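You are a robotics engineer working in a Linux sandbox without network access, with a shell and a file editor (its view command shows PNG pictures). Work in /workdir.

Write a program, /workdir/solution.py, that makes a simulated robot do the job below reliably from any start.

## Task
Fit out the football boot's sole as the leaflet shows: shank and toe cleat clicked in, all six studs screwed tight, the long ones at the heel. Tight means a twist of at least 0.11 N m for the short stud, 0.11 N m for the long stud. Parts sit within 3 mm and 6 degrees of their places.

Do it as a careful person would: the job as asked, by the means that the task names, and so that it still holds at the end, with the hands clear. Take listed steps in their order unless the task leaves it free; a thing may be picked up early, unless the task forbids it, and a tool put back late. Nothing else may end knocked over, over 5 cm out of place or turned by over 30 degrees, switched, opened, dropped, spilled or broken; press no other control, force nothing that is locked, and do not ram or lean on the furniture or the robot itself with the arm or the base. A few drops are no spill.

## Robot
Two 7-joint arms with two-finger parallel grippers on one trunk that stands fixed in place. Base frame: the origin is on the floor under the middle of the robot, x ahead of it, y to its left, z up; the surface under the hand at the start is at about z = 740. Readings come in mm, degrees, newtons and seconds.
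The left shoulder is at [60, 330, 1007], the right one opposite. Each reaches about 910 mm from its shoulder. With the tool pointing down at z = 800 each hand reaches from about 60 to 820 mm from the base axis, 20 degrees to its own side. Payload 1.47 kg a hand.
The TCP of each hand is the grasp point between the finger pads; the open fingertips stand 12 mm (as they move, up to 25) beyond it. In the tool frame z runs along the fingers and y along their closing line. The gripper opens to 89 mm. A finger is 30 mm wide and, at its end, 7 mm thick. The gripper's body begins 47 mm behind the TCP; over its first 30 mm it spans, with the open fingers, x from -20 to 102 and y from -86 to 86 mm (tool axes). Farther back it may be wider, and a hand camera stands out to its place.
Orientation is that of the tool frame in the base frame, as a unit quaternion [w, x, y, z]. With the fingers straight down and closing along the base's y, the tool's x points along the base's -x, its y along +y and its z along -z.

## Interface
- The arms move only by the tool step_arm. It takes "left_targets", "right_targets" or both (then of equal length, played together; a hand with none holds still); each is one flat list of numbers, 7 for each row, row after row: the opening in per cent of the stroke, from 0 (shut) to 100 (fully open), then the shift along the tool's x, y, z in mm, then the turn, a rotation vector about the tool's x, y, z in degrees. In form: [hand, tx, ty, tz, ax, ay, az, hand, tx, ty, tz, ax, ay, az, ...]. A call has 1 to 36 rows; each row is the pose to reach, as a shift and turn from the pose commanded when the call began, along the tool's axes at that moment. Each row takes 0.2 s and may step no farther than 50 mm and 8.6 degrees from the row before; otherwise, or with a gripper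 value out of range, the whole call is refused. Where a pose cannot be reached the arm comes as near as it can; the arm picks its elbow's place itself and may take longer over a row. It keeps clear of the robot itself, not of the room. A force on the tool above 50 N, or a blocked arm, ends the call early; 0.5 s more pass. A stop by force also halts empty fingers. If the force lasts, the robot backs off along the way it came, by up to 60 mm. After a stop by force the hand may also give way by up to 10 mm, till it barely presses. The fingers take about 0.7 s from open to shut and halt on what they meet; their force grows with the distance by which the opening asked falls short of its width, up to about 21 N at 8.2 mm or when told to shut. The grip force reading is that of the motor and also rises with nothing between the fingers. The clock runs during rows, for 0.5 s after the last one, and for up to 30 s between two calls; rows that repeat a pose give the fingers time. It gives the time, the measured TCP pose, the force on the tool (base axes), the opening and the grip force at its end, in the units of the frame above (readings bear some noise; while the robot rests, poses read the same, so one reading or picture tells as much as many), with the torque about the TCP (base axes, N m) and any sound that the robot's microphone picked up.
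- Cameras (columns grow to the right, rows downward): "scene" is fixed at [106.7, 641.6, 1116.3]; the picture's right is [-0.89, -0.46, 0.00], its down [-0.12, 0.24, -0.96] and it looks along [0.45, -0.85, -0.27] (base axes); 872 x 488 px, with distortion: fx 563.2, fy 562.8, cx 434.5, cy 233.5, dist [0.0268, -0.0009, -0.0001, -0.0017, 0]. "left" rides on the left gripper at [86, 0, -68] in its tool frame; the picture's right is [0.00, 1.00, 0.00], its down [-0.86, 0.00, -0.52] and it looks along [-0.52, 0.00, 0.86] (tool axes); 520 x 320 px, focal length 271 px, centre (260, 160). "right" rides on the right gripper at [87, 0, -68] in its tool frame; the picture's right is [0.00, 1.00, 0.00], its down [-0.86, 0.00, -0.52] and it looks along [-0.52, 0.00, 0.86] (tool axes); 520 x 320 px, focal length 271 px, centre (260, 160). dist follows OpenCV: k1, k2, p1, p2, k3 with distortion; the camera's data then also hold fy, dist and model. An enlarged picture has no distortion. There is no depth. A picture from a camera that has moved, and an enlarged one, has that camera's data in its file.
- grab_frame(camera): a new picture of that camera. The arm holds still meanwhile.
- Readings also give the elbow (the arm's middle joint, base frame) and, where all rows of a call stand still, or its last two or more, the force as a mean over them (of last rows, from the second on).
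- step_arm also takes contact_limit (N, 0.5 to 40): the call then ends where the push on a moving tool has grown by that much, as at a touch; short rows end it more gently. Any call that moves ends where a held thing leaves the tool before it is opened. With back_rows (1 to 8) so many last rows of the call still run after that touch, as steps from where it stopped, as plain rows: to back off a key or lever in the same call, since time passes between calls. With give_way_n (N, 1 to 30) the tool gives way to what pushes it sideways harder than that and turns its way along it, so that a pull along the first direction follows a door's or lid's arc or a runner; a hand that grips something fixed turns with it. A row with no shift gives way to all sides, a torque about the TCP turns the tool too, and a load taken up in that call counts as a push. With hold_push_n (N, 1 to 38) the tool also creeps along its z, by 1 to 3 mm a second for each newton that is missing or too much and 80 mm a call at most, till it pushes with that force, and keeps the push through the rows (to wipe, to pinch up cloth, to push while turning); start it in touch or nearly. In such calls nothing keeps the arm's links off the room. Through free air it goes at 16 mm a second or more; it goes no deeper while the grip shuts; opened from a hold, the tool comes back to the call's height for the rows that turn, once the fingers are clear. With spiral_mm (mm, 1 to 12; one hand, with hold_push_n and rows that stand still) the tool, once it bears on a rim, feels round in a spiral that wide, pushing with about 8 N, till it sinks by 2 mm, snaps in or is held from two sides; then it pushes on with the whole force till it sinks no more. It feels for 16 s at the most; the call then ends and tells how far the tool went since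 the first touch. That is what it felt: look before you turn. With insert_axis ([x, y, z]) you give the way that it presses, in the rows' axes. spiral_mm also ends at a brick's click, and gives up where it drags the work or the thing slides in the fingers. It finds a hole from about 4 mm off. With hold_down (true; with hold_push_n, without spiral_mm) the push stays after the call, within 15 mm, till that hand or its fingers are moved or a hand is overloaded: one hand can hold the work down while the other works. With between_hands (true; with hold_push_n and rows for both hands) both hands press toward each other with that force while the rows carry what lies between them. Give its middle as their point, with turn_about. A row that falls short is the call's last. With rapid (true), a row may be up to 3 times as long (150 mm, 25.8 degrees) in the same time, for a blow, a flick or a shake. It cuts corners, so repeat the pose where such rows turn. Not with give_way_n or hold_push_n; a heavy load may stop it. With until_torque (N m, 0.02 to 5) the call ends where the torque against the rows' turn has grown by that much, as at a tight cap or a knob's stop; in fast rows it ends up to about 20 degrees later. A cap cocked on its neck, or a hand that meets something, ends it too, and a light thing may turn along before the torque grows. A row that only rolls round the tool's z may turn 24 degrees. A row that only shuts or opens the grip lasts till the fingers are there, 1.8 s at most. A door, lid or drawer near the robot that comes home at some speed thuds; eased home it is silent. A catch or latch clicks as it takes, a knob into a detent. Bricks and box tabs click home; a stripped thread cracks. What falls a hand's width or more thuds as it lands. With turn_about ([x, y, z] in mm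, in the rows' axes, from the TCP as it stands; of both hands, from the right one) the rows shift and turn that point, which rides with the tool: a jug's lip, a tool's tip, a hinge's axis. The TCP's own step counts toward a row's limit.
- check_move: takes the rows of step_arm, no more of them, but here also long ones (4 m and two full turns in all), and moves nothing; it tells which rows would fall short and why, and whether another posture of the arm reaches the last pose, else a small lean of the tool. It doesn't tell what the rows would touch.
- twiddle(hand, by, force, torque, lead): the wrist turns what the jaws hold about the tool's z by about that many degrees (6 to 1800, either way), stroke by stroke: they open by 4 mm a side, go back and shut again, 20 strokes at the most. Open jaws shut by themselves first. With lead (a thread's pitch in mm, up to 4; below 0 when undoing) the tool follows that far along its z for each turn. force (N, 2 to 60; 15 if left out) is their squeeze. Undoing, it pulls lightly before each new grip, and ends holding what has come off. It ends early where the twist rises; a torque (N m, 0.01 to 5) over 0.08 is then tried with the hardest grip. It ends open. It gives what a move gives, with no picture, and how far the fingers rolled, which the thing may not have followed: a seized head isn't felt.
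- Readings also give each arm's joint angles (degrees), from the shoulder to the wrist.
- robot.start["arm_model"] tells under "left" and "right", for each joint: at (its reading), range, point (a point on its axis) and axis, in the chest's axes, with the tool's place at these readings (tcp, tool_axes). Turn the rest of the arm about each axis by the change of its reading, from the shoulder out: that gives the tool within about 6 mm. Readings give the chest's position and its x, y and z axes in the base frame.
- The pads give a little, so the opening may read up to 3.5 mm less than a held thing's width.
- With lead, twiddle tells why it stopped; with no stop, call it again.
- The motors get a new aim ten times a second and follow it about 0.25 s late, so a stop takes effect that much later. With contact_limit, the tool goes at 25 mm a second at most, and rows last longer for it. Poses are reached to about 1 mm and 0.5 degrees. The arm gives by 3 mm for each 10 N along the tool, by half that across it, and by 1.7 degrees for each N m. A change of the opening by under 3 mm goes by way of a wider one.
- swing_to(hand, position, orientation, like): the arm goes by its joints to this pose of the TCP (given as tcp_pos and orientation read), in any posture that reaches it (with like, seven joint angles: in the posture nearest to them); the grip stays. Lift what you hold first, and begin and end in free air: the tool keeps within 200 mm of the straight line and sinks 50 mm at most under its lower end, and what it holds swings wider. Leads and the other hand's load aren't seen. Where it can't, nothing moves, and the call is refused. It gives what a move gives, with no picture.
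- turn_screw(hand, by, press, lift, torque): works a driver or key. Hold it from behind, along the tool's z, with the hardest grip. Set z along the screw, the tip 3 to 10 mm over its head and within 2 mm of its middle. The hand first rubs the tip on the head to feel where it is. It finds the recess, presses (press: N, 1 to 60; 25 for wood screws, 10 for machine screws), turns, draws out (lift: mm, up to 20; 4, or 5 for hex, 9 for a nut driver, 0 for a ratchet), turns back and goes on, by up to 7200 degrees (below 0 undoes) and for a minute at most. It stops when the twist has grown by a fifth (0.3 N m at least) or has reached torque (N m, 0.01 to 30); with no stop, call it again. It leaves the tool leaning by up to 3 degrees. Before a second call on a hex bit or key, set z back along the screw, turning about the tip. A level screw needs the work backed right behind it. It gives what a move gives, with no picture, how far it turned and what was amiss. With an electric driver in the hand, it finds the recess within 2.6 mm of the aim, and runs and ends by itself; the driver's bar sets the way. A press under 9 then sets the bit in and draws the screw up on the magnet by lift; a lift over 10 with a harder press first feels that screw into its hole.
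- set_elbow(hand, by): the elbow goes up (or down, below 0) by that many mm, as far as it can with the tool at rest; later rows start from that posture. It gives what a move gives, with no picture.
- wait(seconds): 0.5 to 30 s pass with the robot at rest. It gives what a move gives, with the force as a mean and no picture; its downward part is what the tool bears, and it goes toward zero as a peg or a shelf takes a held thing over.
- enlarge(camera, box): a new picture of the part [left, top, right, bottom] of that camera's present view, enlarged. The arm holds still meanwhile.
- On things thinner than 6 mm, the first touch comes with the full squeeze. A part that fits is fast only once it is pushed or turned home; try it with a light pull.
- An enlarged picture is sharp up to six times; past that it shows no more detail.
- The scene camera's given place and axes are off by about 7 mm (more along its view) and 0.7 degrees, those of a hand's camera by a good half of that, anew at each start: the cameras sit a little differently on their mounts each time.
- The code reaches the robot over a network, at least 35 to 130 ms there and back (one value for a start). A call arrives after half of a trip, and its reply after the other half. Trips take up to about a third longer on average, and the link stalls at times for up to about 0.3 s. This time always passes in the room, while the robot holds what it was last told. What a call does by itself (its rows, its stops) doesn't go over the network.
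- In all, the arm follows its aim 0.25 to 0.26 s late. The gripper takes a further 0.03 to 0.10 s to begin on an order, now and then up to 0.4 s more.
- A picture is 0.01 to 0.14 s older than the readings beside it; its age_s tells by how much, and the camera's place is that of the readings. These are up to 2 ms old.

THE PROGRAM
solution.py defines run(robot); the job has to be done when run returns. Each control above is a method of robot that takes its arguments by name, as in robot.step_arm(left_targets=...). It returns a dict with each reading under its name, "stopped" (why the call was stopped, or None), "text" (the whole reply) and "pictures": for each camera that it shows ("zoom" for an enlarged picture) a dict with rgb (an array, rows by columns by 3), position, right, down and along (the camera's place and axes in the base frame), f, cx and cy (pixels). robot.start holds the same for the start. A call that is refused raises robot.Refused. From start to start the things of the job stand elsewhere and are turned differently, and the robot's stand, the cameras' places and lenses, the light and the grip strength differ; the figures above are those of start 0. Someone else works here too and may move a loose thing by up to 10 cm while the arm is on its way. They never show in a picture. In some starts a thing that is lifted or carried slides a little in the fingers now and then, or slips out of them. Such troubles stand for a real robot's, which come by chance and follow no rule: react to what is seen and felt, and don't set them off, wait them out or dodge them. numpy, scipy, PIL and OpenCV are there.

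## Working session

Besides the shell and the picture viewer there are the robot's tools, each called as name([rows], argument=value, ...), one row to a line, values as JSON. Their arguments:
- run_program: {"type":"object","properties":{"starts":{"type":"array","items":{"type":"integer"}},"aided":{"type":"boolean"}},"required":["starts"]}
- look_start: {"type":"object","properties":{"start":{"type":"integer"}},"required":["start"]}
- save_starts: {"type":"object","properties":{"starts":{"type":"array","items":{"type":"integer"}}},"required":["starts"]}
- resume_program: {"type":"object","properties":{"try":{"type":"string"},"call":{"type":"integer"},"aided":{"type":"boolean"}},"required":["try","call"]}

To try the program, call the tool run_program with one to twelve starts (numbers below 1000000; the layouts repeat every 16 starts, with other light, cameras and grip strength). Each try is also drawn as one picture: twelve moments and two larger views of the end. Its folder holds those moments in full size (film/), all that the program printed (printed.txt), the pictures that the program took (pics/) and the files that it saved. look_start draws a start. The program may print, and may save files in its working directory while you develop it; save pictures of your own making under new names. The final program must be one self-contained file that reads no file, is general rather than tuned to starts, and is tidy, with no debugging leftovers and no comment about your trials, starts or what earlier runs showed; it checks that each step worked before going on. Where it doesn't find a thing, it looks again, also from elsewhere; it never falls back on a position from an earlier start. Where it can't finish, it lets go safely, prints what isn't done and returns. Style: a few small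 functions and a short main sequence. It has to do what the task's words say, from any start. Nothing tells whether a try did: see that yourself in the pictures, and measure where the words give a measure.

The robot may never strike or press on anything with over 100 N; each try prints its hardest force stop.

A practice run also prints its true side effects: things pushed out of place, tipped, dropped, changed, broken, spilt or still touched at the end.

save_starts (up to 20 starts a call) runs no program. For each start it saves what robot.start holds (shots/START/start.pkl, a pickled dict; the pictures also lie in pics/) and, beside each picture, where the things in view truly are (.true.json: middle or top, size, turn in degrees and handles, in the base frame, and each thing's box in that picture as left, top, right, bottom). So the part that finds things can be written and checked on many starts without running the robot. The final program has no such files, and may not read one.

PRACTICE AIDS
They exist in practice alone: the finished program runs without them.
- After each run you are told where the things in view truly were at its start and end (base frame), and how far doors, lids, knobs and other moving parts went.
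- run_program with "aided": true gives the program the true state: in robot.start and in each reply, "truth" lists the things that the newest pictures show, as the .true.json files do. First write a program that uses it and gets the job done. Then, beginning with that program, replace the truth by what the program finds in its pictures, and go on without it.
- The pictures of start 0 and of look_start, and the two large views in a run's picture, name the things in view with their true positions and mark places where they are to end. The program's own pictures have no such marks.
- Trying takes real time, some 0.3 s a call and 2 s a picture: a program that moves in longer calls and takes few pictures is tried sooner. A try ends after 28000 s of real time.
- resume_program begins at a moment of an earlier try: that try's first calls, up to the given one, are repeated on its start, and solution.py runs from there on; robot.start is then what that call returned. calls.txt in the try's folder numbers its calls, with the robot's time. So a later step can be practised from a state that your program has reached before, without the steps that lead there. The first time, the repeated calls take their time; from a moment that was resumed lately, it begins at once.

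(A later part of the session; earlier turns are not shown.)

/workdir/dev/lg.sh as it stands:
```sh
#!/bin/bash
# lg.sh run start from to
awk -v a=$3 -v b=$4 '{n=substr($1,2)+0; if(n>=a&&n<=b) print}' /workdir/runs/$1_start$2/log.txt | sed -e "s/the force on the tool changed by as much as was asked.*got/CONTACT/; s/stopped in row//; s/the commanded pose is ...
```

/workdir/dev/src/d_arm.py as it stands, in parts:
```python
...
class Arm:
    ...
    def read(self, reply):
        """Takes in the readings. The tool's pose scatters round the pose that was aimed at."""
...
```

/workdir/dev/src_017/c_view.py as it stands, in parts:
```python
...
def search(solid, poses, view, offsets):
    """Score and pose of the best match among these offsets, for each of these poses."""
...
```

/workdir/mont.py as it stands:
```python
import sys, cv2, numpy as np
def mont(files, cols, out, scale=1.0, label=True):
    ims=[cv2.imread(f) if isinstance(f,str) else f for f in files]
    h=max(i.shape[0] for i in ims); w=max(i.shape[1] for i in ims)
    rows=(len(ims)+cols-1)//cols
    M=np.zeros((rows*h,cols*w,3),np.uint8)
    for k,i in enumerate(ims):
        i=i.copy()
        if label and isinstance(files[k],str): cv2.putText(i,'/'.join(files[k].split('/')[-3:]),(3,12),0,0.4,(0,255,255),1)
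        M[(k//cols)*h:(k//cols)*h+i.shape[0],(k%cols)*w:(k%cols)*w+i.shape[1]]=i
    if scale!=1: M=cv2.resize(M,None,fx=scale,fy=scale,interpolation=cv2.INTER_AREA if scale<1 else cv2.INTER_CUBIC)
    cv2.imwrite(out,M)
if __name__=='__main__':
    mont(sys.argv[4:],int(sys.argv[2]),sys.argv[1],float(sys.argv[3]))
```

```bash
cd /workdir; cat > dev/t51.py <<'E'
import re,glob,numpy as np,sys
rows=[]
for d in sorted(sum([glob.glob(f'/workdir/runs/{r}_start*') for r in sys.argv[1:]],[])):
    L=open(d+'/log.txt').read().split('\n'); seq=[]; bz=None
    for l in L:
        if ' boot ' in l: b=[float(x) for x in re.search(r'boot \[(.*?)\]',l)[1].split()]
        if 'twiddle' in l and 'REFUSED' not in l:
            p=np.array(eval(re.search(r'\} (\[.*?\])',l)[1])); r=float(re.search(r'rolled: ([\d.-]+)',l)[1])
            seq.append(f"{p[2]-900:.1f}"+('' if r==540 else f'/{r:.0f}')+('T' if 'rose to the torque' in l else 'X' if 'stopped' in l else '')+('POP' if 'pop' in l else '')); q=p
        if ('DONE' in l or 'FAILED' in l) and seq:
            rows.append((d[-12:].split('/')[-1].replace('_start','/'),f'bz{b[2]:.1f}',(q[:2]-b[:2]).round(-1).astype(int).tolist(),' '.join(seq))); seq=[]
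for r in rows:
    if len(r[3])>12 and (len(sys.argv)==2 or r[2]==[20,20] or r[2]==[30,20] or 'X' in r[3]): print(*r)
E
python3 dev/t51.py 019; python3 dev/t51.py 016 017
```

```text
019/100 bz740.5 [-20, -20] 12.1 11.0 9.7 9.8/266T
019/100 bz740.5 [30, -20] 12.6 12.6 12.1 10.8/266T
019/100 bz740.5 [-20, 20] 10.9 11.8 11.1 10.9/281T
019/100 bz740.5 [20, 20] 11.5 11.6 12.2 19.4/251X
019/101 bz740.1 [-20, -20] 10.8 10.2 11.2 10.2/256T
019/101 bz740.1 [20, -20] 10.8 11.7 10.4 11.2/266T
019/101 bz740.1 [-20, 20] 12.6 10.0 11.7 10.4/282T
019/101 bz740.1 [20, 20] 10.3 11.9 10.7 10.8/270T
019/101 bz740.1 [-20, 110] 10.9 10.6 10.0 10.5/256T
019/101 bz740.1 [20, 110] 12.6 10.7 10.7 10.6/266T
019/102 bz740.0 [-20, -20] 11.6 11.8 10.8 10.7/271T
019/102 bz740.0 [20, -20] 11.8 11.7 11.2 10.7/271T
019/102 bz740.0 [-20, 20] 10.2 11.3 11.5 10.7/275T
019/102 bz740.0 [20, 20] 10.6 10.9 9.8 10.0/266T
019/102 bz740.0 [-20, 110] 10.5 10.9 10.8 9.6/281T
019/102 bz740.0 [20, 110] 11.7 12.3 11.0 10.2/275T
019/103 bz739.9 [-30, -20] 11.0 10.3 10.3 10.2/276T
019/103 bz739.9 [20, -20] 10.8 11.4 10.8 9.3/276T
019/103 bz739.9 [-20, 20] 12.5 10.6 11.9 10.4/266T
019/103 bz739.9 [20, 20] 11.6 10.5 10.6 11.5/275T
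019/103 bz739.9 [-20, 110] 11.1 11.2 10.2 10.3/276T
019/103 bz739.9 [20, 110] 11.7 10.9 10.1 10.2/266T
019/104 bz740.4 [-20, -20] 11.5 11.3 11.7 19.3/285X
019/105 bz740.0 [-20, -20] 10.4 11.2 11.6 10.6/266T
019/105 bz740.0 [20, -20] 11.9 10.1 11.2 10.5/276T
019/105 bz740.0 [-20, 20] 12.8 11.5 10.7 10.3/281T
019/105 bz740.0 [20, 20] 10.9 10.6 10.3 9.9/338T
019/105 bz740.0 [-20, 110] 11.8 10.2 10.2 9.9/260T
019/105 bz740.0 [20, 110] 11.2 11.2 11.1 9.3/266T
019/106 bz740.4 [-20, -20] 11.6 11.7 11.2 10.9/272T
019/106 bz740.4 [20, -20] 12.6 12.5 21.0/31X
019/106 bz740.4 [20, -20] 11.4/250T 19.5/0X
019/107 bz740.5 [-30, -20] 12.1 13.2 19.9/520X
019/107 bz740.5 [-20, -20] 11.3/266T 19.3/0X
019/107 bz740.5 [-20, -20] 11.2/2T 19.3/0X
019/108 bz740.2 [-20, -20] 12.1 11.7 11.3 10.3/256T
019/108 bz740.2 [20, -20] 11.7 11.9 11.1 10.9/260T
019/108 bz740.2 [-20, 20] 11.3 11.6 11.5 10.1/271T
019/108 bz740.2 [20, 20] 11.8 10.7 11.3 10.0/276T
019/108 bz740.2 [-20, 110] 12.3 11.7 10.7 10.6/255T
019/108 bz740.2 [20, 110] 11.3 12.3 11.1 9.9/270T
019/109 bz740.4 [-20, -20] 12.2 11.4 11.7 10.6/282T
019/109 bz740.4 [20, -20] 12.3 11.1 11.9 11.3/266T
019/109 bz740.4 [-20, 20] 12.0 12.0 11.6 10.8/281T
019/110 bz740.0 [-20, -20] 10.8 10.7 11.4 9.4/266T
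019/110 bz740.0 [20, -20] 12.7 10.2 11.4 10.0/271T
019/110 bz740.0 [-20, 20] 12.7 11.2 11.5 10.2/266T
019/110 bz740.0 [20, 20] 11.2 11.6 11.9 10.4/266T
019/110 bz740.0 [-20, 110] 11.9 11.4 9.8 9.5/282T
019/110 bz740.0 [20, 110] 12.0 12.0 10.4 10.6/266T
019/111 bz740.1 [-20, -20] 11.7 11.1 9.4 10.2/281T
019/111 bz740.1 [20, -20] 10.7 10.7 10.6 9.9/256T
019/111 bz740.1 [-20, 20] 10.7 11.0 10.5 9.7/271T
019/111 bz740.1 [20, 20] 11.0 11.3 11.0 10.4/276T
019/111 bz740.1 [-20, 110] 11.4 11.1 10.9 10.0/266T
019/111 bz740.1 [20, 110] 11.3 11.0 10.7 10.3/272T
016/13 bz740.4 [20, 20] 10.1 10.2 8.8 10.4/292T
016/14 bz740.2 [20, 20] 9.5 10.4 9.2 9.8/266T
016/15 bz740.3 [20, 20] 10.0 9.5 9.5 11.4/235T
016/17 bz740.2 [20, 20] 10.4 10.1 8.9 10.6/271T
016/18 bz740.1 [20, 20] 9.6 10.4 9.6 10.1/275T
016/28 bz739.9 [20, 20] 9.7 9.0 8.3 9.0/276T
016/4 bz739.8 [20, 20] 10.1 9.0 10.4 9.9/262T
016/5 bz740.0 [20, 20] 9.7 9.9 8.5 8.7/260T
016/7 bz740.5 [20, 20] 10.7 9.7 9.9 10.3/275T
017/11 bz740.4 [20, 20] 9.8 9.8 9.6 10.7/266T
017/13 bz739.9 [20, 20] 9.0 9.7 9.3 9.5/260T
017/19 bz740.3 [20, 20] 8.8 9.9 9.7 9.9/260T
017/22 bz740.0 [20, 20] 9.6 8.9 9.6 10.2/266T
017/23 bz740.1 [20, 20] 10.0 9.9 9.8 10.7/275T
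017/24 bz740.6 [20, -20] 9.8 10.3 10.3 19.5/331X
017/24 bz740.6 [20, 20] 9.4 10.1 11.0 10.1/266T
017/26 bz740.1 [20, 20] 8.8 10.4 10.2 10.5/267T
017/27 bz740.2 [20, 20] 9.2 10.0/530XPOP
017/27 bz740.2 [30, 20] 9.7 10.5/260T 10.6/2T
017/32 bz740.2 [20, 20] 9.8 8.9 10.7/465T 10.7/2T
017/37 bz740.2 [20, 20] 9.8 9.8 9.0 10.1/260T
017/8 bz740.2 [20, 20] 10.2 8.8 9.5 10.4/280T
```

```bash
cd /workdir; python3 dev/sm.py 019 | grep -v "fingers lost" | cut -c1-200
```

```text
== 100: done 8/11, [629 1638s] do
    386  19.9 ['left hand out of reach, approached as far as the arm can: row 19 (row 19: the arm would meet the other arm; short by 3.0 mm and 6.0 degrees)']
    387 [387 1059s] REFUSED step_arm was refused: row 1 steps farther than a row can; nothing moved
    387 put_down FAILED: step_arm was refused: row 1 steps farther than a row can; nothing moved
    404 on sole short stud False score 0.37 off [5.7 4.5 0. ] yaw -14.8
    ... 17
== 101: done 11/11, [501 1613s] DO
    317 spiral [-0.6  0.8 -1.8] 814s]     right step_arm {'hold_push_n': 10, 'spiral_mm': 4} [517.2, 5
    372 spiral [-0.2  0.  -1.7] 1041s]     left step_arm {'hold_push_n': 10, 'spiral_mm': 4} [571.4, 5
== 102: done 11/11, [478 1533s] DO
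== 103: done 11/11, [522 1772s] DO
    321 spiral [ 2.6  1.6 -3.5]  it sank and bears again, or is held from two sides; the commanded pos
== 104: done 5/11, [445 901s] do_
    176 stopped in row 3 (left hand): the held thing left the tool; the commanded pose is now the measured one']
    176 put_in FAILED: the left arm was stopped: stopped in row 3 (left hand): the held thing left the tool; the commanded pose is now the
    183 on sole heel bridge False score 0.20 off [ 1.6 -0.5  0. ] yaw -1.0
    ... 19
== 105: done 11/11, [518 1617s] DO
    124 put_in FAILED: the toe cleat did not go in
    442 spiral [-0.7  0.3 -1.7] 1262s]     right step_arm {'hold_push_n': 10, 'spiral_mm': 4} [527.6, 
== 106: done 6/11, [1253 2960s] d
    [69 160s] survey missing ['shank'] leaflet True
    149 approach FAILED: the shank is not where it was expected
    153 on sole shank False score 0.44 off [ 3.6 -2.8  0. ] yaw -0.2
    229 approach FAILED: the shank is not where it was expected
    233 on sole shank False score 0.44 off [ 2.8 -2.8  0. ] yaw -0.3
    309 approach FAILED: the shank is not where it was expected
    313 on sole shank False score 0.44 off [ 3.3 -2.8  0. ] yaw 0.2
    396 approach FAILED: the shank is not where it was expected
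    400 on sole shank False score 0.45 off [ 3.3 -2.6  0. ] yaw 0.1
    478 approach FAILED: the shank is not where it was expected
    482 on sole shank False score 0.43 off [ 3.5 -3.1  0. ] yaw -0.3
    561 approach FAILED: the shank is not where it was expected
    565 on sole shank False score 0.44 off [ 3.5 -2.9  0. ] yaw 0.3
    644 approach FAILED: the shank is not where it was expected
    ... 35
== 107: done 5/11, [458 954s] do_
    ... 16
== 108: done 11/11, [555 1727s] DO
    74 plan FAILED: the fingers cannot get at the shank
    79 on sole shank False score 0.45 off [ 3.7 -2.7  0. ] yaw 0.0
    376 spiral [-0.6  0.  -1.2] 1037s]     left step_arm {'hold_push_n': 10, 'spiral_mm': 4} [523.8, 5
    528 spiral [-0.1  0.3 -1. ] 1566s]     left step_arm {'hold_push_n': 10, 'spiral_mm': 4} [529.5, 1
== 109: done 8/11, [551 1494s] do
    156 stopped in row 6 (right hand): the held thing left the tool; the commanded pose is now the measured one']
    157 pick_up FAILED: the forefoot rail did not come up
    163 on sole forefoot rail False score 0.18 off [1.2 0.6 0. ] yaw -2.0
    188 stopped in row 4 (left hand): the held thing left the tool; the commanded pose is now the measured one']
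    189 pick_up FAILED: the forefoot rail did not come up
    195 on sole forefoot rail False score 0.18 off [1.2 0.4 0. ] yaw -2.2
    314  short stud score 0.48 slide [2. 0. 1.8] pitch 1.1 gap 16.9 used True expected [516.5 -95.3 910.5] y90 t0 
    406 stopped in row 3 (right hand): the held thing left the tool; the commanded pose is now the measured one']
    406 put_down FAILED: the right arm was stopped: stopped in row 3 (right hand): the held thing left the tool; the commanded pose is now
    407 heard: thud, thud']
    410 on sole short stud False score 0.38 off [5.8 3.4 0. ] yaw 50.7
== 110: done 11/11, [562 1727s] DO
    212 pick_up FAILED: the short stud did not come up
    217 on sole short stud False score 0.33 off [7.8 1.8 0. ] yaw -6.6
    364  short stud score 0.51 slide [ 3.6 -0. -0.4] pitch 2.6 gap 17.4 used True expected [517.3 -97. 910.4] y30 t0 
== 111: done 11/11, [581 1825s] DO
    302  short stud score 0.56 slide [1.9 0. 1.7] pitch 3.7 gap 16.7 used True expected [417.4 -46.1 910.2] y30 t0 
    378  19.9 ['left hand out of reach, approached as far as the arm can: row 19 (row 19: the arm would meet the other arm; short by 6.0 mm and 9.0 degrees)']
    379 [379 1052s] REFUSED step_arm was refused: row 1 steps farther than a row can; nothing moved
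    379 put_down FAILED: step_arm was refused: row 1 steps farther than a row can; nothing moved
    395 on sole short stud False score 0.37 off [4.4 4.3 0. ] yaw 57.2
    450 spiral [-0.3 -0.1 -2.1] 1239s]     right step_arm {'hold_push_n': 10, 'spiral_mm': 4} [457.9, 
```

```bash
cd /workdir; echo == 106; dev/lg.sh 019 106 40 160 200; echo ...; dev/lg.sh 019 106 800 900 200 | head -30; echo == 108; dev/lg.sh 019 108 66 100 200
```

```text
== 106
[40 57s] identify ['shank', 'short stud', 'long stud'] [467.5 -26.5 881.4] -> none best 0.34 10s
[43 88s] identify [394.4 397.7 748.4] -> forefoot rail 0.75 [366.8 379.4 744.9] y30 t0 2s
[44 88s] identify ['shank', 'short stud', 'long stud'] [664.8 340.5 748.4] -> none best 0.39 4s
[45 88s] identify [346.8 191.8 748.4] -> heel bridge 0.76 [340.9 219.2 744.9] y90 t0 2s
[50 102s] identify ['shank', 'short stud', 'long stud'] [728.5 -35.9 748.4] -> none best 0.45 5s
[51 102s] identify [ 260.8 -148.2 748.4] -> long stud 0.66 [ 257.4 -153. 749.9] y39 t0 4s
[52 102s] identify ['shank', 'short stud'] [185.2 20.4 748.4] -> none best 0.53 3s
[53 102s] identify [291.2 25.3 748.4] -> short stud 0.62 [291.9 32.6 749.9] y25 t0 2s
[54 102s] identify ['shank', 'short stud'] [453.1 -92.7 748.4] -> none best 0.40 5s
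[62 136s] identify [ 420.3 -268.3 748.4] -> short stud 0.54 [ 417.5 -267. 749.9] y48 t0 7s
[63 136s] identify ['shank'] [439.2 -37.3 881.4] -> none best 0.60 4s
[64 136s] identify ['shank'] [ 444.2 -254.5 748.4] -> none best 0.45 4s
[67 154s] identify ['shank'] [ 416.8 -104.2 748.4] -> none best 0.42 3s
[69 160s] survey missing ['shank'] leaflet True
[76 173s] identify ['shank'] [467.2 -27.5 881.4] -> none best 0.31 4s
[86 197s] identify ['shank'] [732.1 -38.6 748.4] -> none best 0.40 1s
[87 197s] identify ['shank'] [186.2 19.2 748.4] -> none best 0.59 1s
[88 197s] identify ['shank'] [453.1 -91.4 748.4] -> none best 0.37 2s
[95 216s] identify ['shank'] [450.9 -90.8 748.4] -> none best 0.40 1s
[101 227s] identify ['shank'] [664.5 341.6 748.4] -> none best 0.39 1s
[108 239s] identify ['shank'] [439.9 -37.7 881.4] -> none best 0.61 3s
[109 239s] identify ['shank'] [ 444.1 -254.3 748.4] -> none best 0.45 3s
[112 247s] identify ['shank'] [ 416.4 -103.6 748.4] -> none best 0.41 3s
[117 258s] identify ['shank'] [442.9 116. 881.4] -> none best 0.54 3s
[118 258s] identify ['shank'] [ 456.6 -253. 748.4] -> none best 0.40 2s
[123 271s] identify ['shank'] [ 413.1 -102.8 748.4] -> none best 0.52 4s
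[124 271s] identify ['shank'] [434.1 -35.2 881.4] -> none best 0.63 4s
[129 286s] identify ['shank'] [446.5 -33.6 881.4] -> none best 0.58 4s
[130 286s] identify ['shank'] [424.2 -24.5 881.4] -> none best 0.48 3s
[131 286s] identify ['shank'] [685.3 228.9 748.4] -> none best 0.33 1s
[136 306s] identify ['shank'] [190.5 169.2 748.4] -> none best 0.33 1s
[137 306s] identify [444.2 96.3 881.4] -> shank 0.46 [446.1 81.4 883.9] y-35 t90 3s
[137 306s] hunt True
[137 306s] plan shank at [446.1 81.4 883.9] y-35 t90 left cost 10.7 tilt 39->31 roll [-40. 67. -48.]->[ 49. 42. -97.] side -11 depth 3.0 w 44.0/51 to [ 303.2 -230.8 763.3] y0 t24 18s
[142 342s] identify ['shank'] [446.1 81.4 883.9] -> none best 0.41 4s
[144 349s] identify ['shank'] [446.1 81.4 883.9] -> none best 0.68 2s
[146 355s] identify ['shank'] [446.1 81.4 883.9] -> none best 0.66 3s
[149 364s] identify ['shank'] [446.1 81.4 883.9] -> none best 0.68 4s
[149 364s] approach FAILED: the shank is not where it was expected
[153 376s] on sole shank False score 0.44 off [ 3.6 -2.8 0. ] yaw -0.2 
[154 376s] identify ['shank'] [444.8 92.2 881.9] -> none best 0.67 4s
[157 382s] identify ['shank'] [ 411.1 -106.3 748.4] -> none best 0.36 4s
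[160 388s] identify ['shank'] [466.9 -26.3 881.4] -> none best 0.31 2s
...
[800 1938s] identify ['shank'] [190.1 169.5 748.4] -> none best 0.32 1s
[801 1938s] identify [444.7 97.8 881.4] -> shank 0.45 [441.9 86. 884.7] y-36 t89 3s
[801 1938s] hunt True
[801 1938s] plan shank at [441.9 86. 884.7] y-36 t89 left cost 12.6 tilt 10->56 roll [-13. 53. -77.]->[ 39. 67. -159.] side 11 depth 3.0 w 44.8/59 to [263.2 129.2 751.3] y-30 t24 5s
[806 1958s] identify ['shank'] [441.9 86. 884.7] -> none best 0.58 3s
[808 1965s] identify ['shank'] [441.9 86. 884.7] -> none best 0.71 2s
[810 1970s] identify ['shank'] [441.9 86. 884.7] -> none best 0.66 3s
[813 1980s] identify ['shank'] [441.9 86. 884.7] -> none best 0.68 4s
[813 1980s] approach FAILED: the shank is not where it was expected
[817 1992s] on sole shank False score 0.44 off [ 3.6 -2.9 0. ] yaw -0.2 
[818 1992s] identify ['shank'] [444.8 92.2 881.9] -> none best 0.67 4s
[821 1998s] identify ['shank'] [ 411.5 -104.4 748.4] -> none best 0.36 2s
[824 2003s] identify ['shank'] [466.2 -26.5 881.4] -> none best 0.30 3s
[834 2025s] identify ['shank'] [188.7 19.9 748.4] -> none best 0.53 2s
[835 2025s] identify ['shank'] [450.4 -91.6 748.4] -> none best 0.39 2s
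[847 2054s] identify [665.1 341.7 748.4] -> shank 0.45 [682.6 338.9 748.9] y172 t0 1s
[847 2054s] hunt True
[847 2054s] plan shank at [682.6 338.9 748.9] y172 t0 left cost 1.3 tilt 0->0 roll [-0. 48. -9.]->[ -0. 52. -58.] side -0 depth 3.0 w 15.5/30 to [444.8 92.2 881.9] y90 t0 0s
[850 2058s] identify [682.6 338.9 748.9] -> shank 0.82 [682.3 339.1 748.9] y172 t0 1s
[850 2058s] plan shank at [682.3 339.1 748.9] y172 t0 left cost 0.8 tilt 0->0 roll [-0. 48. -9.]->[ -0. 52. -58.] side -0 depth 3.0 w 15.5/30 to [444.8 92.2 881.9] y90 t0 0s
[859 2071s] picked gap 16.0 of 15.5
[863 2076s] in hand shank score 0.65 slide [-0.5 -0. 1.3] pitch 0.3 gap 16.0 used False expected [443.6 93. 901.7] y90 t0 
[868 2084s] left {'contact_limit': 6} [444.9, 92.6, 905.2] F [0.7, -0.4, -1.4] gap 16.0 ['heard: snap', " 15 (left hand): CONTACT"]
[868 2084s] lowered, off [0.1 0.3 1.1]
[871 2087s] on sole shank True score 0.80 off [0.1 0.4 0. ] yaw 0.1 
[871 2087s] DONE shank real 2894
[871 2087s] plan toe cleat at [549.5 306.6 749.4] y168 t0 left cost 1.4 tilt 0->0 roll [ -0. 34. -10.]->[ 0. 56. 43.] side -0 depth 3.0 w 11.7/26 to [441.5 -27.2 882.4] y-180 t0 0s
[874 2092s] identify [549.5 306.6 749.4] -> toe cleat 0.79 [550.1 307.2 749.4] y168 t0 1s
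[874 2092s] plan toe cleat at [550.1 307.2 749.4] y168 t0 left cost 0.9 tilt 0->0 roll [ -0. 34. -10.]->[ 0. 56. 43.] side -0 depth 3.0 w 11.7/26 to [441.5 -27.2 882.4] y-180 t0 0s
[883 2106s] picked gap 12.1 of 11.7
== 108
[68 147s] identify [ 539.6 -229.3 748.2] -> long stud 0.62 [ 527.4 -228.4 749.3] y93 t104 3s
[69 147s] identify ['short stud'] [487.9 -37.2 881.2] -> none best 0.30 4s
[72 156s] identify [ 414.5 -252.8 748.2] -> short stud 0.63 [ 411.8 -252.3 749.7] y14 t0 1s
[74 160s] survey missing [] leaflet True
[74 160s] plan FAILED: the fingers cannot get at the shank
[79 181s] on sole shank False score 0.45 off [ 3.7 -2.7 0. ] yaw 0.0 
[80 181s] identify ['shank'] [494.8 92.2 881.7] -> none best 0.65 2s
[83 185s] identify ['shank'] [497.1 68. 881.2] -> none best 0.48 4s
[86 193s] identify [587.7 303.2 748.2] -> shank 0.73 [612. 309.6 748.7] y15 t0 1s
[86 193s] hunt True
[86 193s] plan shank at [612. 309.6 748.7] y15 t0 left cost 1.3 tilt 0->0 roll [ 0. 40. 17.]->[ -0. 54. -61.] side -0 depth 3.0 w 15.5/30 to [494.8 92.2 881.7] y-90 t0 0s
[90 202s] identify [612. 309.6 748.7] -> shank 0.82 [610. 306.5 748.7] y14 t0 1s
[90 202s] plan shank at [610. 306.5 748.7] y14 t0 left cost 0.8 tilt 0->0 roll [ 0. 40. 17.]->[ -0. 54. -61.] side -0 depth 3.0 w 15.5/30 to [494.8 92.2 881.7] y-90 t0 0s
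[99 216s] picked gap 16.3 of 15.5
```

```bash
cd /workdir; echo == 109; dev/lg.sh 019 109 140 215 220;  dev/lg.sh 019 109 385 430 260; echo == 100; dev/lg.sh 019 100 370 404 260; grep -n "" runs/019_start109/calls.txt | sed -n 398,410p | cut -c1-200
```

```text
== 109
[142 274s] right {'contact_limit': 6} [518, -71.5, 900.3] F [-0.6, -0.1, 0.7] gap 20.9 [" 19 (right hand): CONTACT"]
[142 274s] lowered, off [ 0.6 -0.1 -0.1]
[145 277s] on sole forefoot rail True score 0.83 off [0.6 0.1 0. ] yaw -0.3 
[145 277s] DONE forefoot rail real 537
[145 277s] plan forefoot rail at [399.9 -41.2 744.9] y77 t0 right cost 15.9 tilt 25->25 roll [55. 31. 49.]->[26. 46. 27.] side -11 depth 2.0 w 67.4/81 to [312.9 -91. 744.9] y30 t0 21s
[148 303s] identify [399.9 -41.2 744.9] -> forefoot rail 0.75 [398.9 -40.9 744.9] y77 t0 1s
[148 303s] plan forefoot rail at [398.9 -40.9 744.9] y77 t0 right cost 15.4 tilt 24->24 roll [54. 30. 51.]->[25. 45. 27.] side -11 depth 2.0 w 67.4/81 to [312.9 -91. 744.9] y30 t0 23s
[156 339s] right {'contact_limit': 15} [400.7, -42.4, 776.3] F [0.3, 0.1, -0.2] gap 0.0 [' 6 (right hand): the held thing left the tool; ']
[157 341s] pick_up FAILED: the forefoot rail did not come up
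[163 354s] on sole forefoot rail False score 0.18 off [1.2 0.6 0. ] yaw -2.0 
[164 354s] identify ['forefoot rail'] [468.4 -70.9 877.9] -> none best 0.28 2s
[167 358s] identify ['forefoot rail'] [400.3 -35.7 748.4] -> none best 0.27 1s
[173 371s] identify [414.3 -94.2 748.4] -> forefoot rail 0.80 [409.2 -63.4 744.9] y109 t0 3s
[173 371s] hunt True
[173 371s] plan forefoot rail at [409.2 -63.4 744.9] y109 t0 left cost 17.0 tilt 30->30 roll [-56. 36. -51.]->[-3. 70. -3.] side -11 depth 2.0 w 69.0/83 to [312.9 -11. 744.9] y-150 t0 21s
[176 398s] identify [409.2 -63.4 744.9] -> forefoot rail 0.79 [408.2 -64.2 744.9] y109 t0 1s
[176 398s] plan forefoot rail at [408.2 -64.2 744.9] y109 t0 left cost 16.3 tilt 25->25 roll [-60. 25. -64.]->[ 3. 63. 5.] side -11 depth 2.0 w 67.4/81 to [312.9 -11. 744.9] y-120 t0 20s
[180 424s] identify [408.2 -64.2 744.9] -> forefoot rail 0.79 [408.7 -64.1 744.9] y109 t0 1s
[180 424s] plan forefoot rail at [408.7 -64.1 744.9] y109 t0 left cost 16.3 tilt 25->25 roll [-60. 25. -64.]->[ 3. 63. 5.] side -11 depth 2.0 w 67.4/81 to [312.9 -11. 744.9] y-120 t0 18s
[188 454s] left {'contact_limit': 15} [412.1, -63.3, 771.9] F [-0.5, 0.1, 0.6] gap 0.0 [' 4 (left hand): the held thing left the tool; ']
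[189 456s] pick_up FAILED: the forefoot rail did not come up
[195 469s] on sole forefoot rail False score 0.18 off [1.2 0.4 0. ] yaw -2.2 
[196 469s] identify ['forefoot rail'] [468.4 -70.9 877.9] -> none best 0.27 2s
[199 473s] identify [389.9 -73.9 748.4] -> forefoot rail 0.76 [362.7 -63. 744.9] y165 t0 2s
[199 473s] hunt True
[199 473s] plan forefoot rail at [362.7 -63. 744.9] y165 t0 right cost 4.4 tilt 0->0 roll [ 0. 26. 124.]->[ 0. 53. 57.] side -0 depth 2.0 w 20.8/35 to [468.4 -70.9 877.9] y90 t0 0s
[202 482s] identify [362.7 -63. 744.9] -> forefoot rail 0.85 [364.1 -62.7 744.9] y165 t0 1s
[202 482s] plan forefoot rail at [364.1 -62.7 744.9] y165 t0 right cost 3.9 tilt 0->0 roll [ 0. 27. 124.]->[ 0. 53. 57.] side -0 depth 2.0 w 20.8/35 to [468.4 -70.9 877.9] y90 t0 0s
[211 496s] picked gap 21.3 of 20.8
[215 501s] in hand forefoot rail score 0.60 slide [ 0. -0. 1.1] pitch -0.8 gap 21.3 used False expected [468.6 -71. 899.6] y90 t0 
[386 1135s] right twiddle {'by': 540} [468.3, -46.7, 911.6] F [-0.2, 0.2, 0] gap 26.0 ['fingers rolled: 540.0', 'strokes: 5']
[391 1164s] right twiddle {'by': 540} [469.4, -47.5, 910.8] F [-0.1, 0.4, -0.4] gap 26.0 ['fingers rolled: 281.0', 'strokes: 4', 'stopped: TORQUE']
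[392 1166s] DONE short stud real 1644
[392 1166s] plan short stud at [ 392. -285.6 748.8] y-6 t90 right cost 16.4 tilt 0->49 roll [ -0. 23. -102.]->[ 32. 84. -151.] side 11 depth 3.0 w 19.4/26 to [332.9 89. 749. ] y30 t41 4s
[395 1174s] identify [ 392. -285.6 748.8] -> short stud 0.58 [ 392.1 -286. 748.8] y-5 t90 1s
[395 1174s] plan short stud at [ 392.1 -286. 748.8] y-5 t90 right cost 15.9 tilt 0->49 roll [ -0. 23. -101.]->[ 32. 84. -151.] side 11 depth 3.0 w 19.4/26 to [332.9 89. 749. ] y30 t41 4s
[404 1192s] picked gap 19.4 of 19.4
[406 1195s] right {} [383.3, -239.8, 961.4] F [-0.4, 0.5, 0.5] gap 0.0 ['heard: thud', ' 3 (right hand): the held thing left the tool; ']
[406 1195s] put_down FAILED: the right arm was stopped: 3 (right hand): the held thing left the tool; 
[407 1198s] right {} [484.8, -531.7, 1048.6] F [-0.8, 0, -0.1] gap 0.0 ['heard: thud, thud']
[410 1202s] on sole short stud False score 0.38 off [5.8 3.4 0. ] yaw 50.7 
[411 1202s] identify ['short stud'] [517.5 -47.1 889.5] -> none best 0.51 4s
[416 1211s] identify ['short stud'] [ 465.1 -206.1 748.4] -> none best 0.26 3s
[419 1217s] identify ['short stud'] [ 495.4 -353. 748.4] -> none best 0.23 2s
[425 1230s] identify ['short stud'] [ 502.7 -196.5 748.4] -> none best 0.17 3s
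== 100
[375 1034s] identify [ 333.1 -219.2 748.9] -> short stud 0.59 [ 332. -218.8 748.9] y-11 t90 1s
[375 1034s] plan short stud at [ 332. -218.8 748.9] y-11 t90 left cost 14.5 tilt 0->49 roll [ -0. 48. -37.]->[-46. 72. 144.] side 11 depth 3.0 w 19.4/33 to [ 292.9 -160.7 749.1] y120 t41 5s
[384 1053s] picked gap 19.9 of 19.4
[386 1059s] left {} [295.3, -180.4, 960.5] F [-0.7, -0.9, -0.1] gap 19.9 ['left hand out of reach, approached as far as the arm can: row 19 (row 19: the arm would meet the other arm; short by 3.0 mm and 6.0 degrees)']
[387 1059s] REFUSED was refused: row 1 steps farther than a row can; nothing moved
[387 1059s] put_down FAILED: was refused: row 1 steps farther than a row can; nothing moved
[397 1082s] left {'contact_limit': 3} [329.4, -229.1, 770.3] F [-0.7, 0.3, 0.5] gap 19.9 [" 18 (left hand): CONTACT"]
[397 1082s] lowered, off [-0.5 0.5 -0.5]
[404 1096s] on sole short stud False score 0.37 off [5.7 4.5 0. ] yaw -14.8 
398:398 1183.0 s step_arm
399:399 1184.0 s step_arm
400:400 1185.0 s step_arm
401:401 1187.6 s step_arm
402:402 1189.0 s step_arm
403:403 1190.9 s step_arm
404:404 1192.5 s step_arm
405:405 1194.0 s step_arm
406:406 1195.2 s step_arm
407:407 1198.0 s step_arm
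408:408 1199.3 s swing_to
409:409 1202.5 s step_arm
410:410 1202.7 s enlarge
```

```bash
cd /workdir; for d in runs/01[3679]_start*; do grep -n "left the tool\|slipped out" $d/log.txt | grep -v FAILED | while IFS=: read ln rest; do pl=$(head -$ln $d/log.txt | grep "  plan " | tail -1 | sed 's/.*plan //; s/ at .* cost/ cost/; s/roll .* side/side/; s/ to .*//'); pk=$(head -$ln $d/log.txt | grep "picked" | tail -1 | awk '{print $1,$2,$5}'); echo "$d | $pl | $pk | $(echo $rest | sed 's/step_arm//; s/F \[[^]]*\]//' | cut -c1-110)"; done; done; echo; dev/lg.sh 019 104 160 215 200;  echo; dev/lg.sh 019 105 105 150 250; echo; dev/lg.sh 019 110 200 235 200
```

```text
runs/013_start1 | short stud cost 0.7 tilt 0->0 side -0 depth 3.0 w 16.8/31 | [210 401s] 17.0 | [246 582s] right  {} [419.2, 6.3, 949.2]  gap 0.0 ['stopped in row 2 (right hand): the held thing left the too
runs/013_start10 | heel bridge cost 5.4 tilt 0->0 side -0 depth 2.0 w 20.8/35 | [188 332s] 20.6 | [190 335s] left  {} [402.3, 171.4, 959.8]  gap 0.0 ['heard: thud', 'stopped in row 9 (left hand): the held thi
runs/013_start11 | toe cleat cost 2.7 tilt 10->10 side 0 depth 3.0 w 11.7/26 | [95 203s] 16.0 | [118 236s] left  {} [692.9, 134.3, 829.8]  gap 0.1 ['stopped in row 6 (left hand): the held thing left the too
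runs/013_start11 | toe cleat cost 2.3 tilt 0->0 side 0 depth 2.0 w 27.9/42 | [251 482s] 27.9 | [254 486s] left  {} [410.7, 59.5, 955.5]  gap 0.0 ['stopped in row 2 (left hand): the held thing left the tool
runs/013_start5 | long stud cost 0.9 tilt 2->0 side -0 depth 3.0 w 16.8/31 | [437 1447s] 19.9 | [473 1533s] left  {} [564.8, 134.9, 948.3]  gap 0.0 ['stopped in row 4 (left hand): the held thing left the to
runs/013_start5 | long stud cost 0.8 tilt 0->0 side -0 depth 3.0 w 16.8/31 | [437 1447s] 19.9 | [497 1580s] left  {} [566.6, 134.9, 948.2]  gap 0.0 ['stopped in row 4 (left hand): the held thing left the to
runs/013_start5 | long stud cost 0.7 tilt 1->0 side 0 depth 3.0 w 16.8/31 | [437 1447s] 19.9 | [522 1626s] left  {} [565.8, 136.4, 938.9]  gap 0.0 ['stopped in row 2 (left hand): the held thing left the to
runs/016_start13 | long stud cost 13.2 tilt 10->54 side 8 depth 3.0 w 19.4/33 | [501 1671s] 19.6 | [502 1673s] right  {} [471.1, -392.3, 963.0]  gap 0.0 ['heard: thud', 'stopped in row 4 (right hand): the held
runs/017_start24 | shank cost 0.8 tilt 0->0 side 0 depth 3.0 w 15.5/30 | [98 195s] 15.8 | [100 201s] left  {} [444.9, 90.3, 959.6]  gap 0.0 ['heard: thud', 'stopped in row 13 (left hand): the held thi
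runs/017_start24 | heel bridge cost 4.5 tilt 0->0 side -0 depth 3.0 w 20.8/35 | [220 381s] 0.1 | [221 382s] left  {} [431.9, 303.7, 830.1]  gap 0.1 ['stopped in row 1 (left hand): the held thing left the too
runs/017_start26 | forefoot rail cost 4.2 tilt 0->0 side 0 depth 2.0 w 20.8/35 | [152 271s] 21.2 | [154 276s] left  {} [412.0, 53.6, 959.5]  gap 0.4 ['stopped in row 17 (left hand): the held thing left the too
runs/019_start104 | heel bridge cost 6.7 tilt 0->0 side -18 depth 3.0 w 20.8/35 | [175 302s] 13.6 | [176 303s] left  {} [428.0, 318.6, 880.3]  gap 0.1 ['stopped in row 3 (left hand): the held thing left the too
runs/019_start109 | forefoot rail cost 15.4 tilt 24->24 side -11 depth 2.0 w 67.4/81 | [133 260s] 21.1 | [156 339s] right  {'contact_limit': 15} [400.7, -42.4, 776.3]  gap 0.0 ['stopped in row 6 (right hand): the he
runs/019_start109 | forefoot rail cost 16.3 tilt 25->25 side -11 depth 2.0 w 67.4/81 | [133 260s] 21.1 | [188 454s] left  {'contact_limit': 15} [412.1, -63.3, 771.9]  gap 0.0 ['stopped in row 4 (left hand): the held
runs/019_start109 | short stud cost 15.9 tilt 0->49 side 11 depth 3.0 w 19.4/26 | [404 1192s] 19.4 | [406 1195s] right  {} [383.3, -239.8, 961.4]  gap 0.0 ['heard: thud', 'stopped in row 3 (right hand): the held

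[160 279s] left {'contact_limit': 6} [418.3, 26.7, 903.6] F [0.1, -0.4, -0.1] gap 20.6 [" 17 (left hand): CONTACT"]
[160 279s] lowered, off [-0.3 0.2 0. ]
[163 282s] on sole forefoot rail True score 0.76 off [-0.6 -0.3 0. ] yaw 0.1 
[163 282s] DONE forefoot rail real 519
[163 282s] plan heel bridge at [429.5 302.2 744.9] y110 t0 left cost 7.2 tilt 0->0 roll [ -0. 24. -68.]->[ 0. 50. 28.] side -18 depth 3.0 w 20.8/35 to [444.6 136.1 877.9] y-180 t0 1s
[166 287s] identify [429.5 302.2 744.9] -> heel bridge 0.84 [431.1 303.2 744.9] y110 t0 1s
[166 287s] plan heel bridge at [431.1 303.2 744.9] y110 t0 left cost 6.7 tilt 0->0 roll [ -0. 24. -68.]->[ 0. 50. 28.] side -18 depth 3.0 w 20.8/35 to [444.6 136.1 877.9] y-180 t0 0s
[175 302s] picked gap 13.6 of 20.8
[176 303s] left {} [428, 318.6, 880.3] F [0.6, -0.8, 3.9] gap 0.1 [' 3 (left hand): the held thing left the tool; ']
[176 303s] put_in FAILED: the left arm was stopped: 3 (left hand): the held thing left the tool; 
[183 313s] on sole heel bridge False score 0.20 off [ 1.6 -0.5 0. ] yaw -1.0 
[184 313s] identify ['heel bridge'] [444.6 136.1 877.9] -> none best 0.55 3s
[187 319s] identify [439.4 276.5 748.4] -> heel bridge 0.81 [425.2 299.8 744.9] y122 t0 1s
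[187 319s] hunt True
[187 319s] plan heel bridge at [425.2 299.8 744.9] y122 t0 left cost 7.2 tilt 0->0 roll [ -0. 25. -52.]->[ 0. 51. 26.] side 18 depth 3.0 w 20.8/35 to [444.6 136.1 877.9] y-180 t0 1s
[190 325s] identify [425.2 299.8 744.9] -> heel bridge 0.81 [425.8 300. 744.9] y122 t0 1s
[190 325s] plan heel bridge at [425.8 300. 744.9] y122 t0 left cost 6.7 tilt 0->0 roll [ -0. 25. -52.]->[ 0. 51. 26.] side 18 depth 3.0 w 20.8/35 to [444.6 136.1 877.9] y-180 t0 0s
[199 340s] picked gap 21.2 of 20.8
[203 344s] in hand heel bridge score 0.65 slide [-1.1 0. 1.3] pitch -1.2 gap 21.2 used False expected [443.6 135.4 899.8] y180 t0 
[208 353s] left {'contact_limit': 6} [463.3, 135.9, 899.3] F [0.2, -0.3, 0.3] gap 21.2 [" 18 (left hand): CONTACT"]
[208 353s] lowered, off [ 0.4 -0.3 -0.1]
[211 356s] on sole heel bridge True score 0.83 off [ 0.7 -0.7 0. ] yaw 0.1 
[211 356s] DONE heel bridge real 605
[211 356s] plan short stud at [ 582.3 -111.9 749.9] y47 t0 right cost 1.3 tilt 0->0 roll [ 0. 41. 24.]->[ -0. 55. -13.] side 0 depth 3.0 w 16.8/31 to [418.6 5.1 889.5] y30 t0 1s

[112 219s] picked gap 11.9 of 11.7
[116 225s] in hand toe cleat score 0.65 slide [-1.8 0. 1.8] pitch -1.5 gap 11.9 used False expected [ 539.7 -127.4 904.6] y0 t0 
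[121 233s] right {'contact_limit': 6} [535.9, -127, 904.8] F [0, 0.1, 2.3] gap 11.9 [" 15 (right hand): CONTACT"]
[121 233s] lowered, off [-0.3 -0. 1.3]
[122 241s] right {'hold_push_n': 14, 'spiral_mm': 4} [535.3, -127.8, 904.9] F [0.1, 0.8, -0.3] gap 11.9 [' [-0.8, -0.7, 0.3]', ' 3 (right hand): SANK; ']
[124 244s] put_in FAILED: the toe cleat did not go in
[128 251s] on sole toe cleat True score 0.69 off [-1. -0.3 0. ] yaw -0.7 
[128 251s] plan toe cleat at [ 541.1 -127. 882. ] y-1 t0 right cost 1.2 tilt 0->0 roll [ -0. 55. -24.]->[ -0. 55. -23.] side -0 depth 3.0 w 11.7/26 to [ 541.1 -127. 882. ] y-0 t0 0s
[130 252s] identify [ 541.1 -127. 882. ] -> toe cleat 0.77 [ 540. -127.1 882.7] y-1 t1 2s
[130 252s] plan toe cleat at [ 540. -127.1 882.7] y-1 t1 right cost 0.9 tilt 1->0 roll [ -0. 57. -24.]->[ -0. 55. -23.] side -0 depth 3.0 w 11.7/26 to [ 541.1 -127. 882. ] y-0 t0 0s
[139 267s] picked gap 12.2 of 11.7
[142 269s] in hand toe cleat score 0.59 slide [-0.8 -0. 0.8] pitch -1.4 gap 12.2 used False expected [ 541.3 -127.3 904.3] y-0 t0 
[147 278s] right {'contact_limit': 6} [539.6, -127.3, 903.8] F [-0.5, -0.5, 0.5] gap 12.2 ['heard: snap', " 17 (right hand): CONTACT"]
[147 278s] lowered, off [-1.4 -0.3 -0.9]
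[150 281s] on sole toe cleat True score 0.77 off [-0.6 0.1 0. ] yaw 0.3 
[150 281s] DONE toe cleat real 548
[150 281s] plan forefoot rail at [625.5 258.4 744.5] y81 t0 left cost 4.0 tilt 0->0 roll [ 0. 41. 88.]->[ -0. 68. -52.] side -0 depth 2.0 w 20.8/35 to [567.5 -70.7 877.5] y-90 t0 1s

[204 352s] identify [ 682.9 -220.4 749.5] -> short stud 0.66 [ 682.8 -219.9 749.5] y24 t0 1s
[204 352s] plan short stud at [ 682.8 -219.9 749.5] y24 t0 right cost 0.7 tilt 0->0 roll [ 0. 50. 14.]->[ 0. 55. 8.] side 0 depth 3.0 w 16.8/31 to [ 518.5 -145. 889.1] y30 t0 1s
[212 365s] pick_up FAILED: the short stud did not come up
[217 373s] on sole short stud False score 0.33 off [7.8 1.8 0. ] yaw -6.6 
[218 373s] identify ['short stud'] [ 518.5 -145. 889.1] -> none best 0.49 5s
[221 380s] identify ['short stud'] [ 552.3 -406.5 748. ] -> none best 0.26 1s
[222 380s] identify [ 616. -176.1 748. ] -> short stud 0.56 [ 613.7 -167.7 748.4] y41 t90 2s
[222 380s] hunt True
[222 380s] plan short stud at [ 644.4 -233.1 749.5] y31 t0 right cost 1.2 tilt 0->0 roll [ 0. 44. 22.]->[ 0. 55. 8.] side 0 depth 3.0 w 16.8/31 to [ 518.5 -145. 889.1] y30 t0 1s
[225 387s] identify [ 644.4 -233.1 749.5] -> short stud 0.66 [ 644.7 -232.7 749.5] y31 t0 1s
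[225 387s] plan short stud at [ 644.7 -232.7 749.5] y31 t0 right cost 0.7 tilt 0->0 roll [ 0. 45. 22.]->[ 0. 55. 8.] side -0 depth 3.0 w 16.8/31 to [ 518.5 -145. 889.1] y30 t0 1s
[234 401s] picked gap 16.7 of 16.8
```

```bash
cd /workdir; python3 mont.py m1.png 3 0.8 runs/019_start106/v{42,44,101,137,847,850}.png; sed -n 1,3p runs/019_start106/joints.txt; cat dev/t46.py | head -40; cat dev/t23.py | head -30
```

```text
2 right [ 486.1 -529.7 1050.7] tilt 0 [  4.  -2. -29. 105.  -1.  77.   1.] [ 100. -353. 1303.]
4 left [ 514.9  -50.  1072.3] tilt 0 [ 55.  27. -23.  66.  10.  89. -61.] [ 177.  199. 1249.]
6 left [436.1  65.7 986.7] tilt 0 [  53.   -3.  -18.  117.   -1.   66. -129.] [  96.  309. 1302.]
# identify at empty goals: false positives?
from v import *
class A: pass
n_=0; seen=set()
for d in sys.argv[1:]:
    if not glob.glob(d+'/boot*'): continue
    b=Bench(rboot(d))
    for n,r in recs(d,'sole'):
        v=rview(d,n); k=KN[r['kind']]; P=place(r['pose']); key=(d,*(P/10).round(),*(place(v.tool)/30).round())
        T=[t for t in v.meta['truth'] if k.name in t['name'] and norm((P-t['centre'])[:2])<25]
        if key in seen or any(norm((P-t['centre'])[:2])<1.5 and t['tilt']<10 for t in T): continue
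        seen.add(key); a=A(); a.close_up_round=lambda *x:v; a.table_tint=v.meta['tint']
        p=identify(b,a,[k],P,12); print(d[-11:],n,k.name,p and (round(p.score,2),place(p.pose),round(p.tilt)),[(t['centre'],t['tilt']) for t in T],flush=True)
from v import *
class R:
    def __init__(s): s.start=start(0)
def setup(s):
    BO={0:(593,-121),1:(443,29),2:(593,-71),3:(493,-21),4:(493,-121),5:(543,29),6:(443,29),7:(643,-21),8:(443,29),9:(543,-71),10:(443,29),11:(593,-21),12:(493,29),13:(493,-71),14:(543,-121),15:(443,-71)}
    r=R(); arms=[Arm(r,'left'),Arm(r,'right')]; arms[0].other,arms[1].other=arms[1],arms[0]
    b=Bench(shift([*BO[s],740.]))
    return r,arms,b
if __name__=='__main__':
  ims=[]
  for s in map(int,sys.argv[1:]):
    r,arms,b=setup(s); d,M,B,T=dataset(s)
    b.missing=lambda:[]
    for a,m in zip(arms,M):
        for k in range(4):
            a.picture=lambda: load(f'{d}/s_{a.side}{k}.pkl',m); scan(b,a)
    t0=time.time(); b.find_leaflet()
    L=[t for t in T if t['name']=='leaflet'][0]
    print('layout',s,'leaflet out-of true front corners',[round(outside(b.leaflet[0],apply(shift([*L['centre'][:2],741])@turn(Z*(L['yaw']+90)),[-96,y,0]))) for y in(-210,210)] if b.leaflet else None,'%.1fs'%(time.time()-t0))
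    HEAD={(3,-31):58,(3,-2):88,(4,102):-170,(4,43):133,(5,-81):-171,(12,-62):3,(13,175):-95,(13,-20):-85,(15,-7):84}
    for t in T:
        k=[k for k in KINDS if k.name in t['name']]
        if not k: continue
        k=k[0]; tilt=min(k.tilts,key=lambda x:abs(x-t['tilt'])); yaw=t['yaw']+90*(k is CLEAT)
        if tilt: yaw=HEAD[s,int(t['yaw'])]+90
        p=k.resting(np.array([*t['centre'][:2],750. if t['foot_top_z'][0]>745 else 740.]),yaw,tilt)
        if tilt: p=shift(-p[:3,2]*[1,1,0]*(0.3 if k is SHORT_STUD else 2.3))@p
        b.loose.append(Part(k,p))
    im=np.stack([b.bare*120]*3,-1).astype(np.uint8)
    for k,xyz,yaw in STEPS:
```

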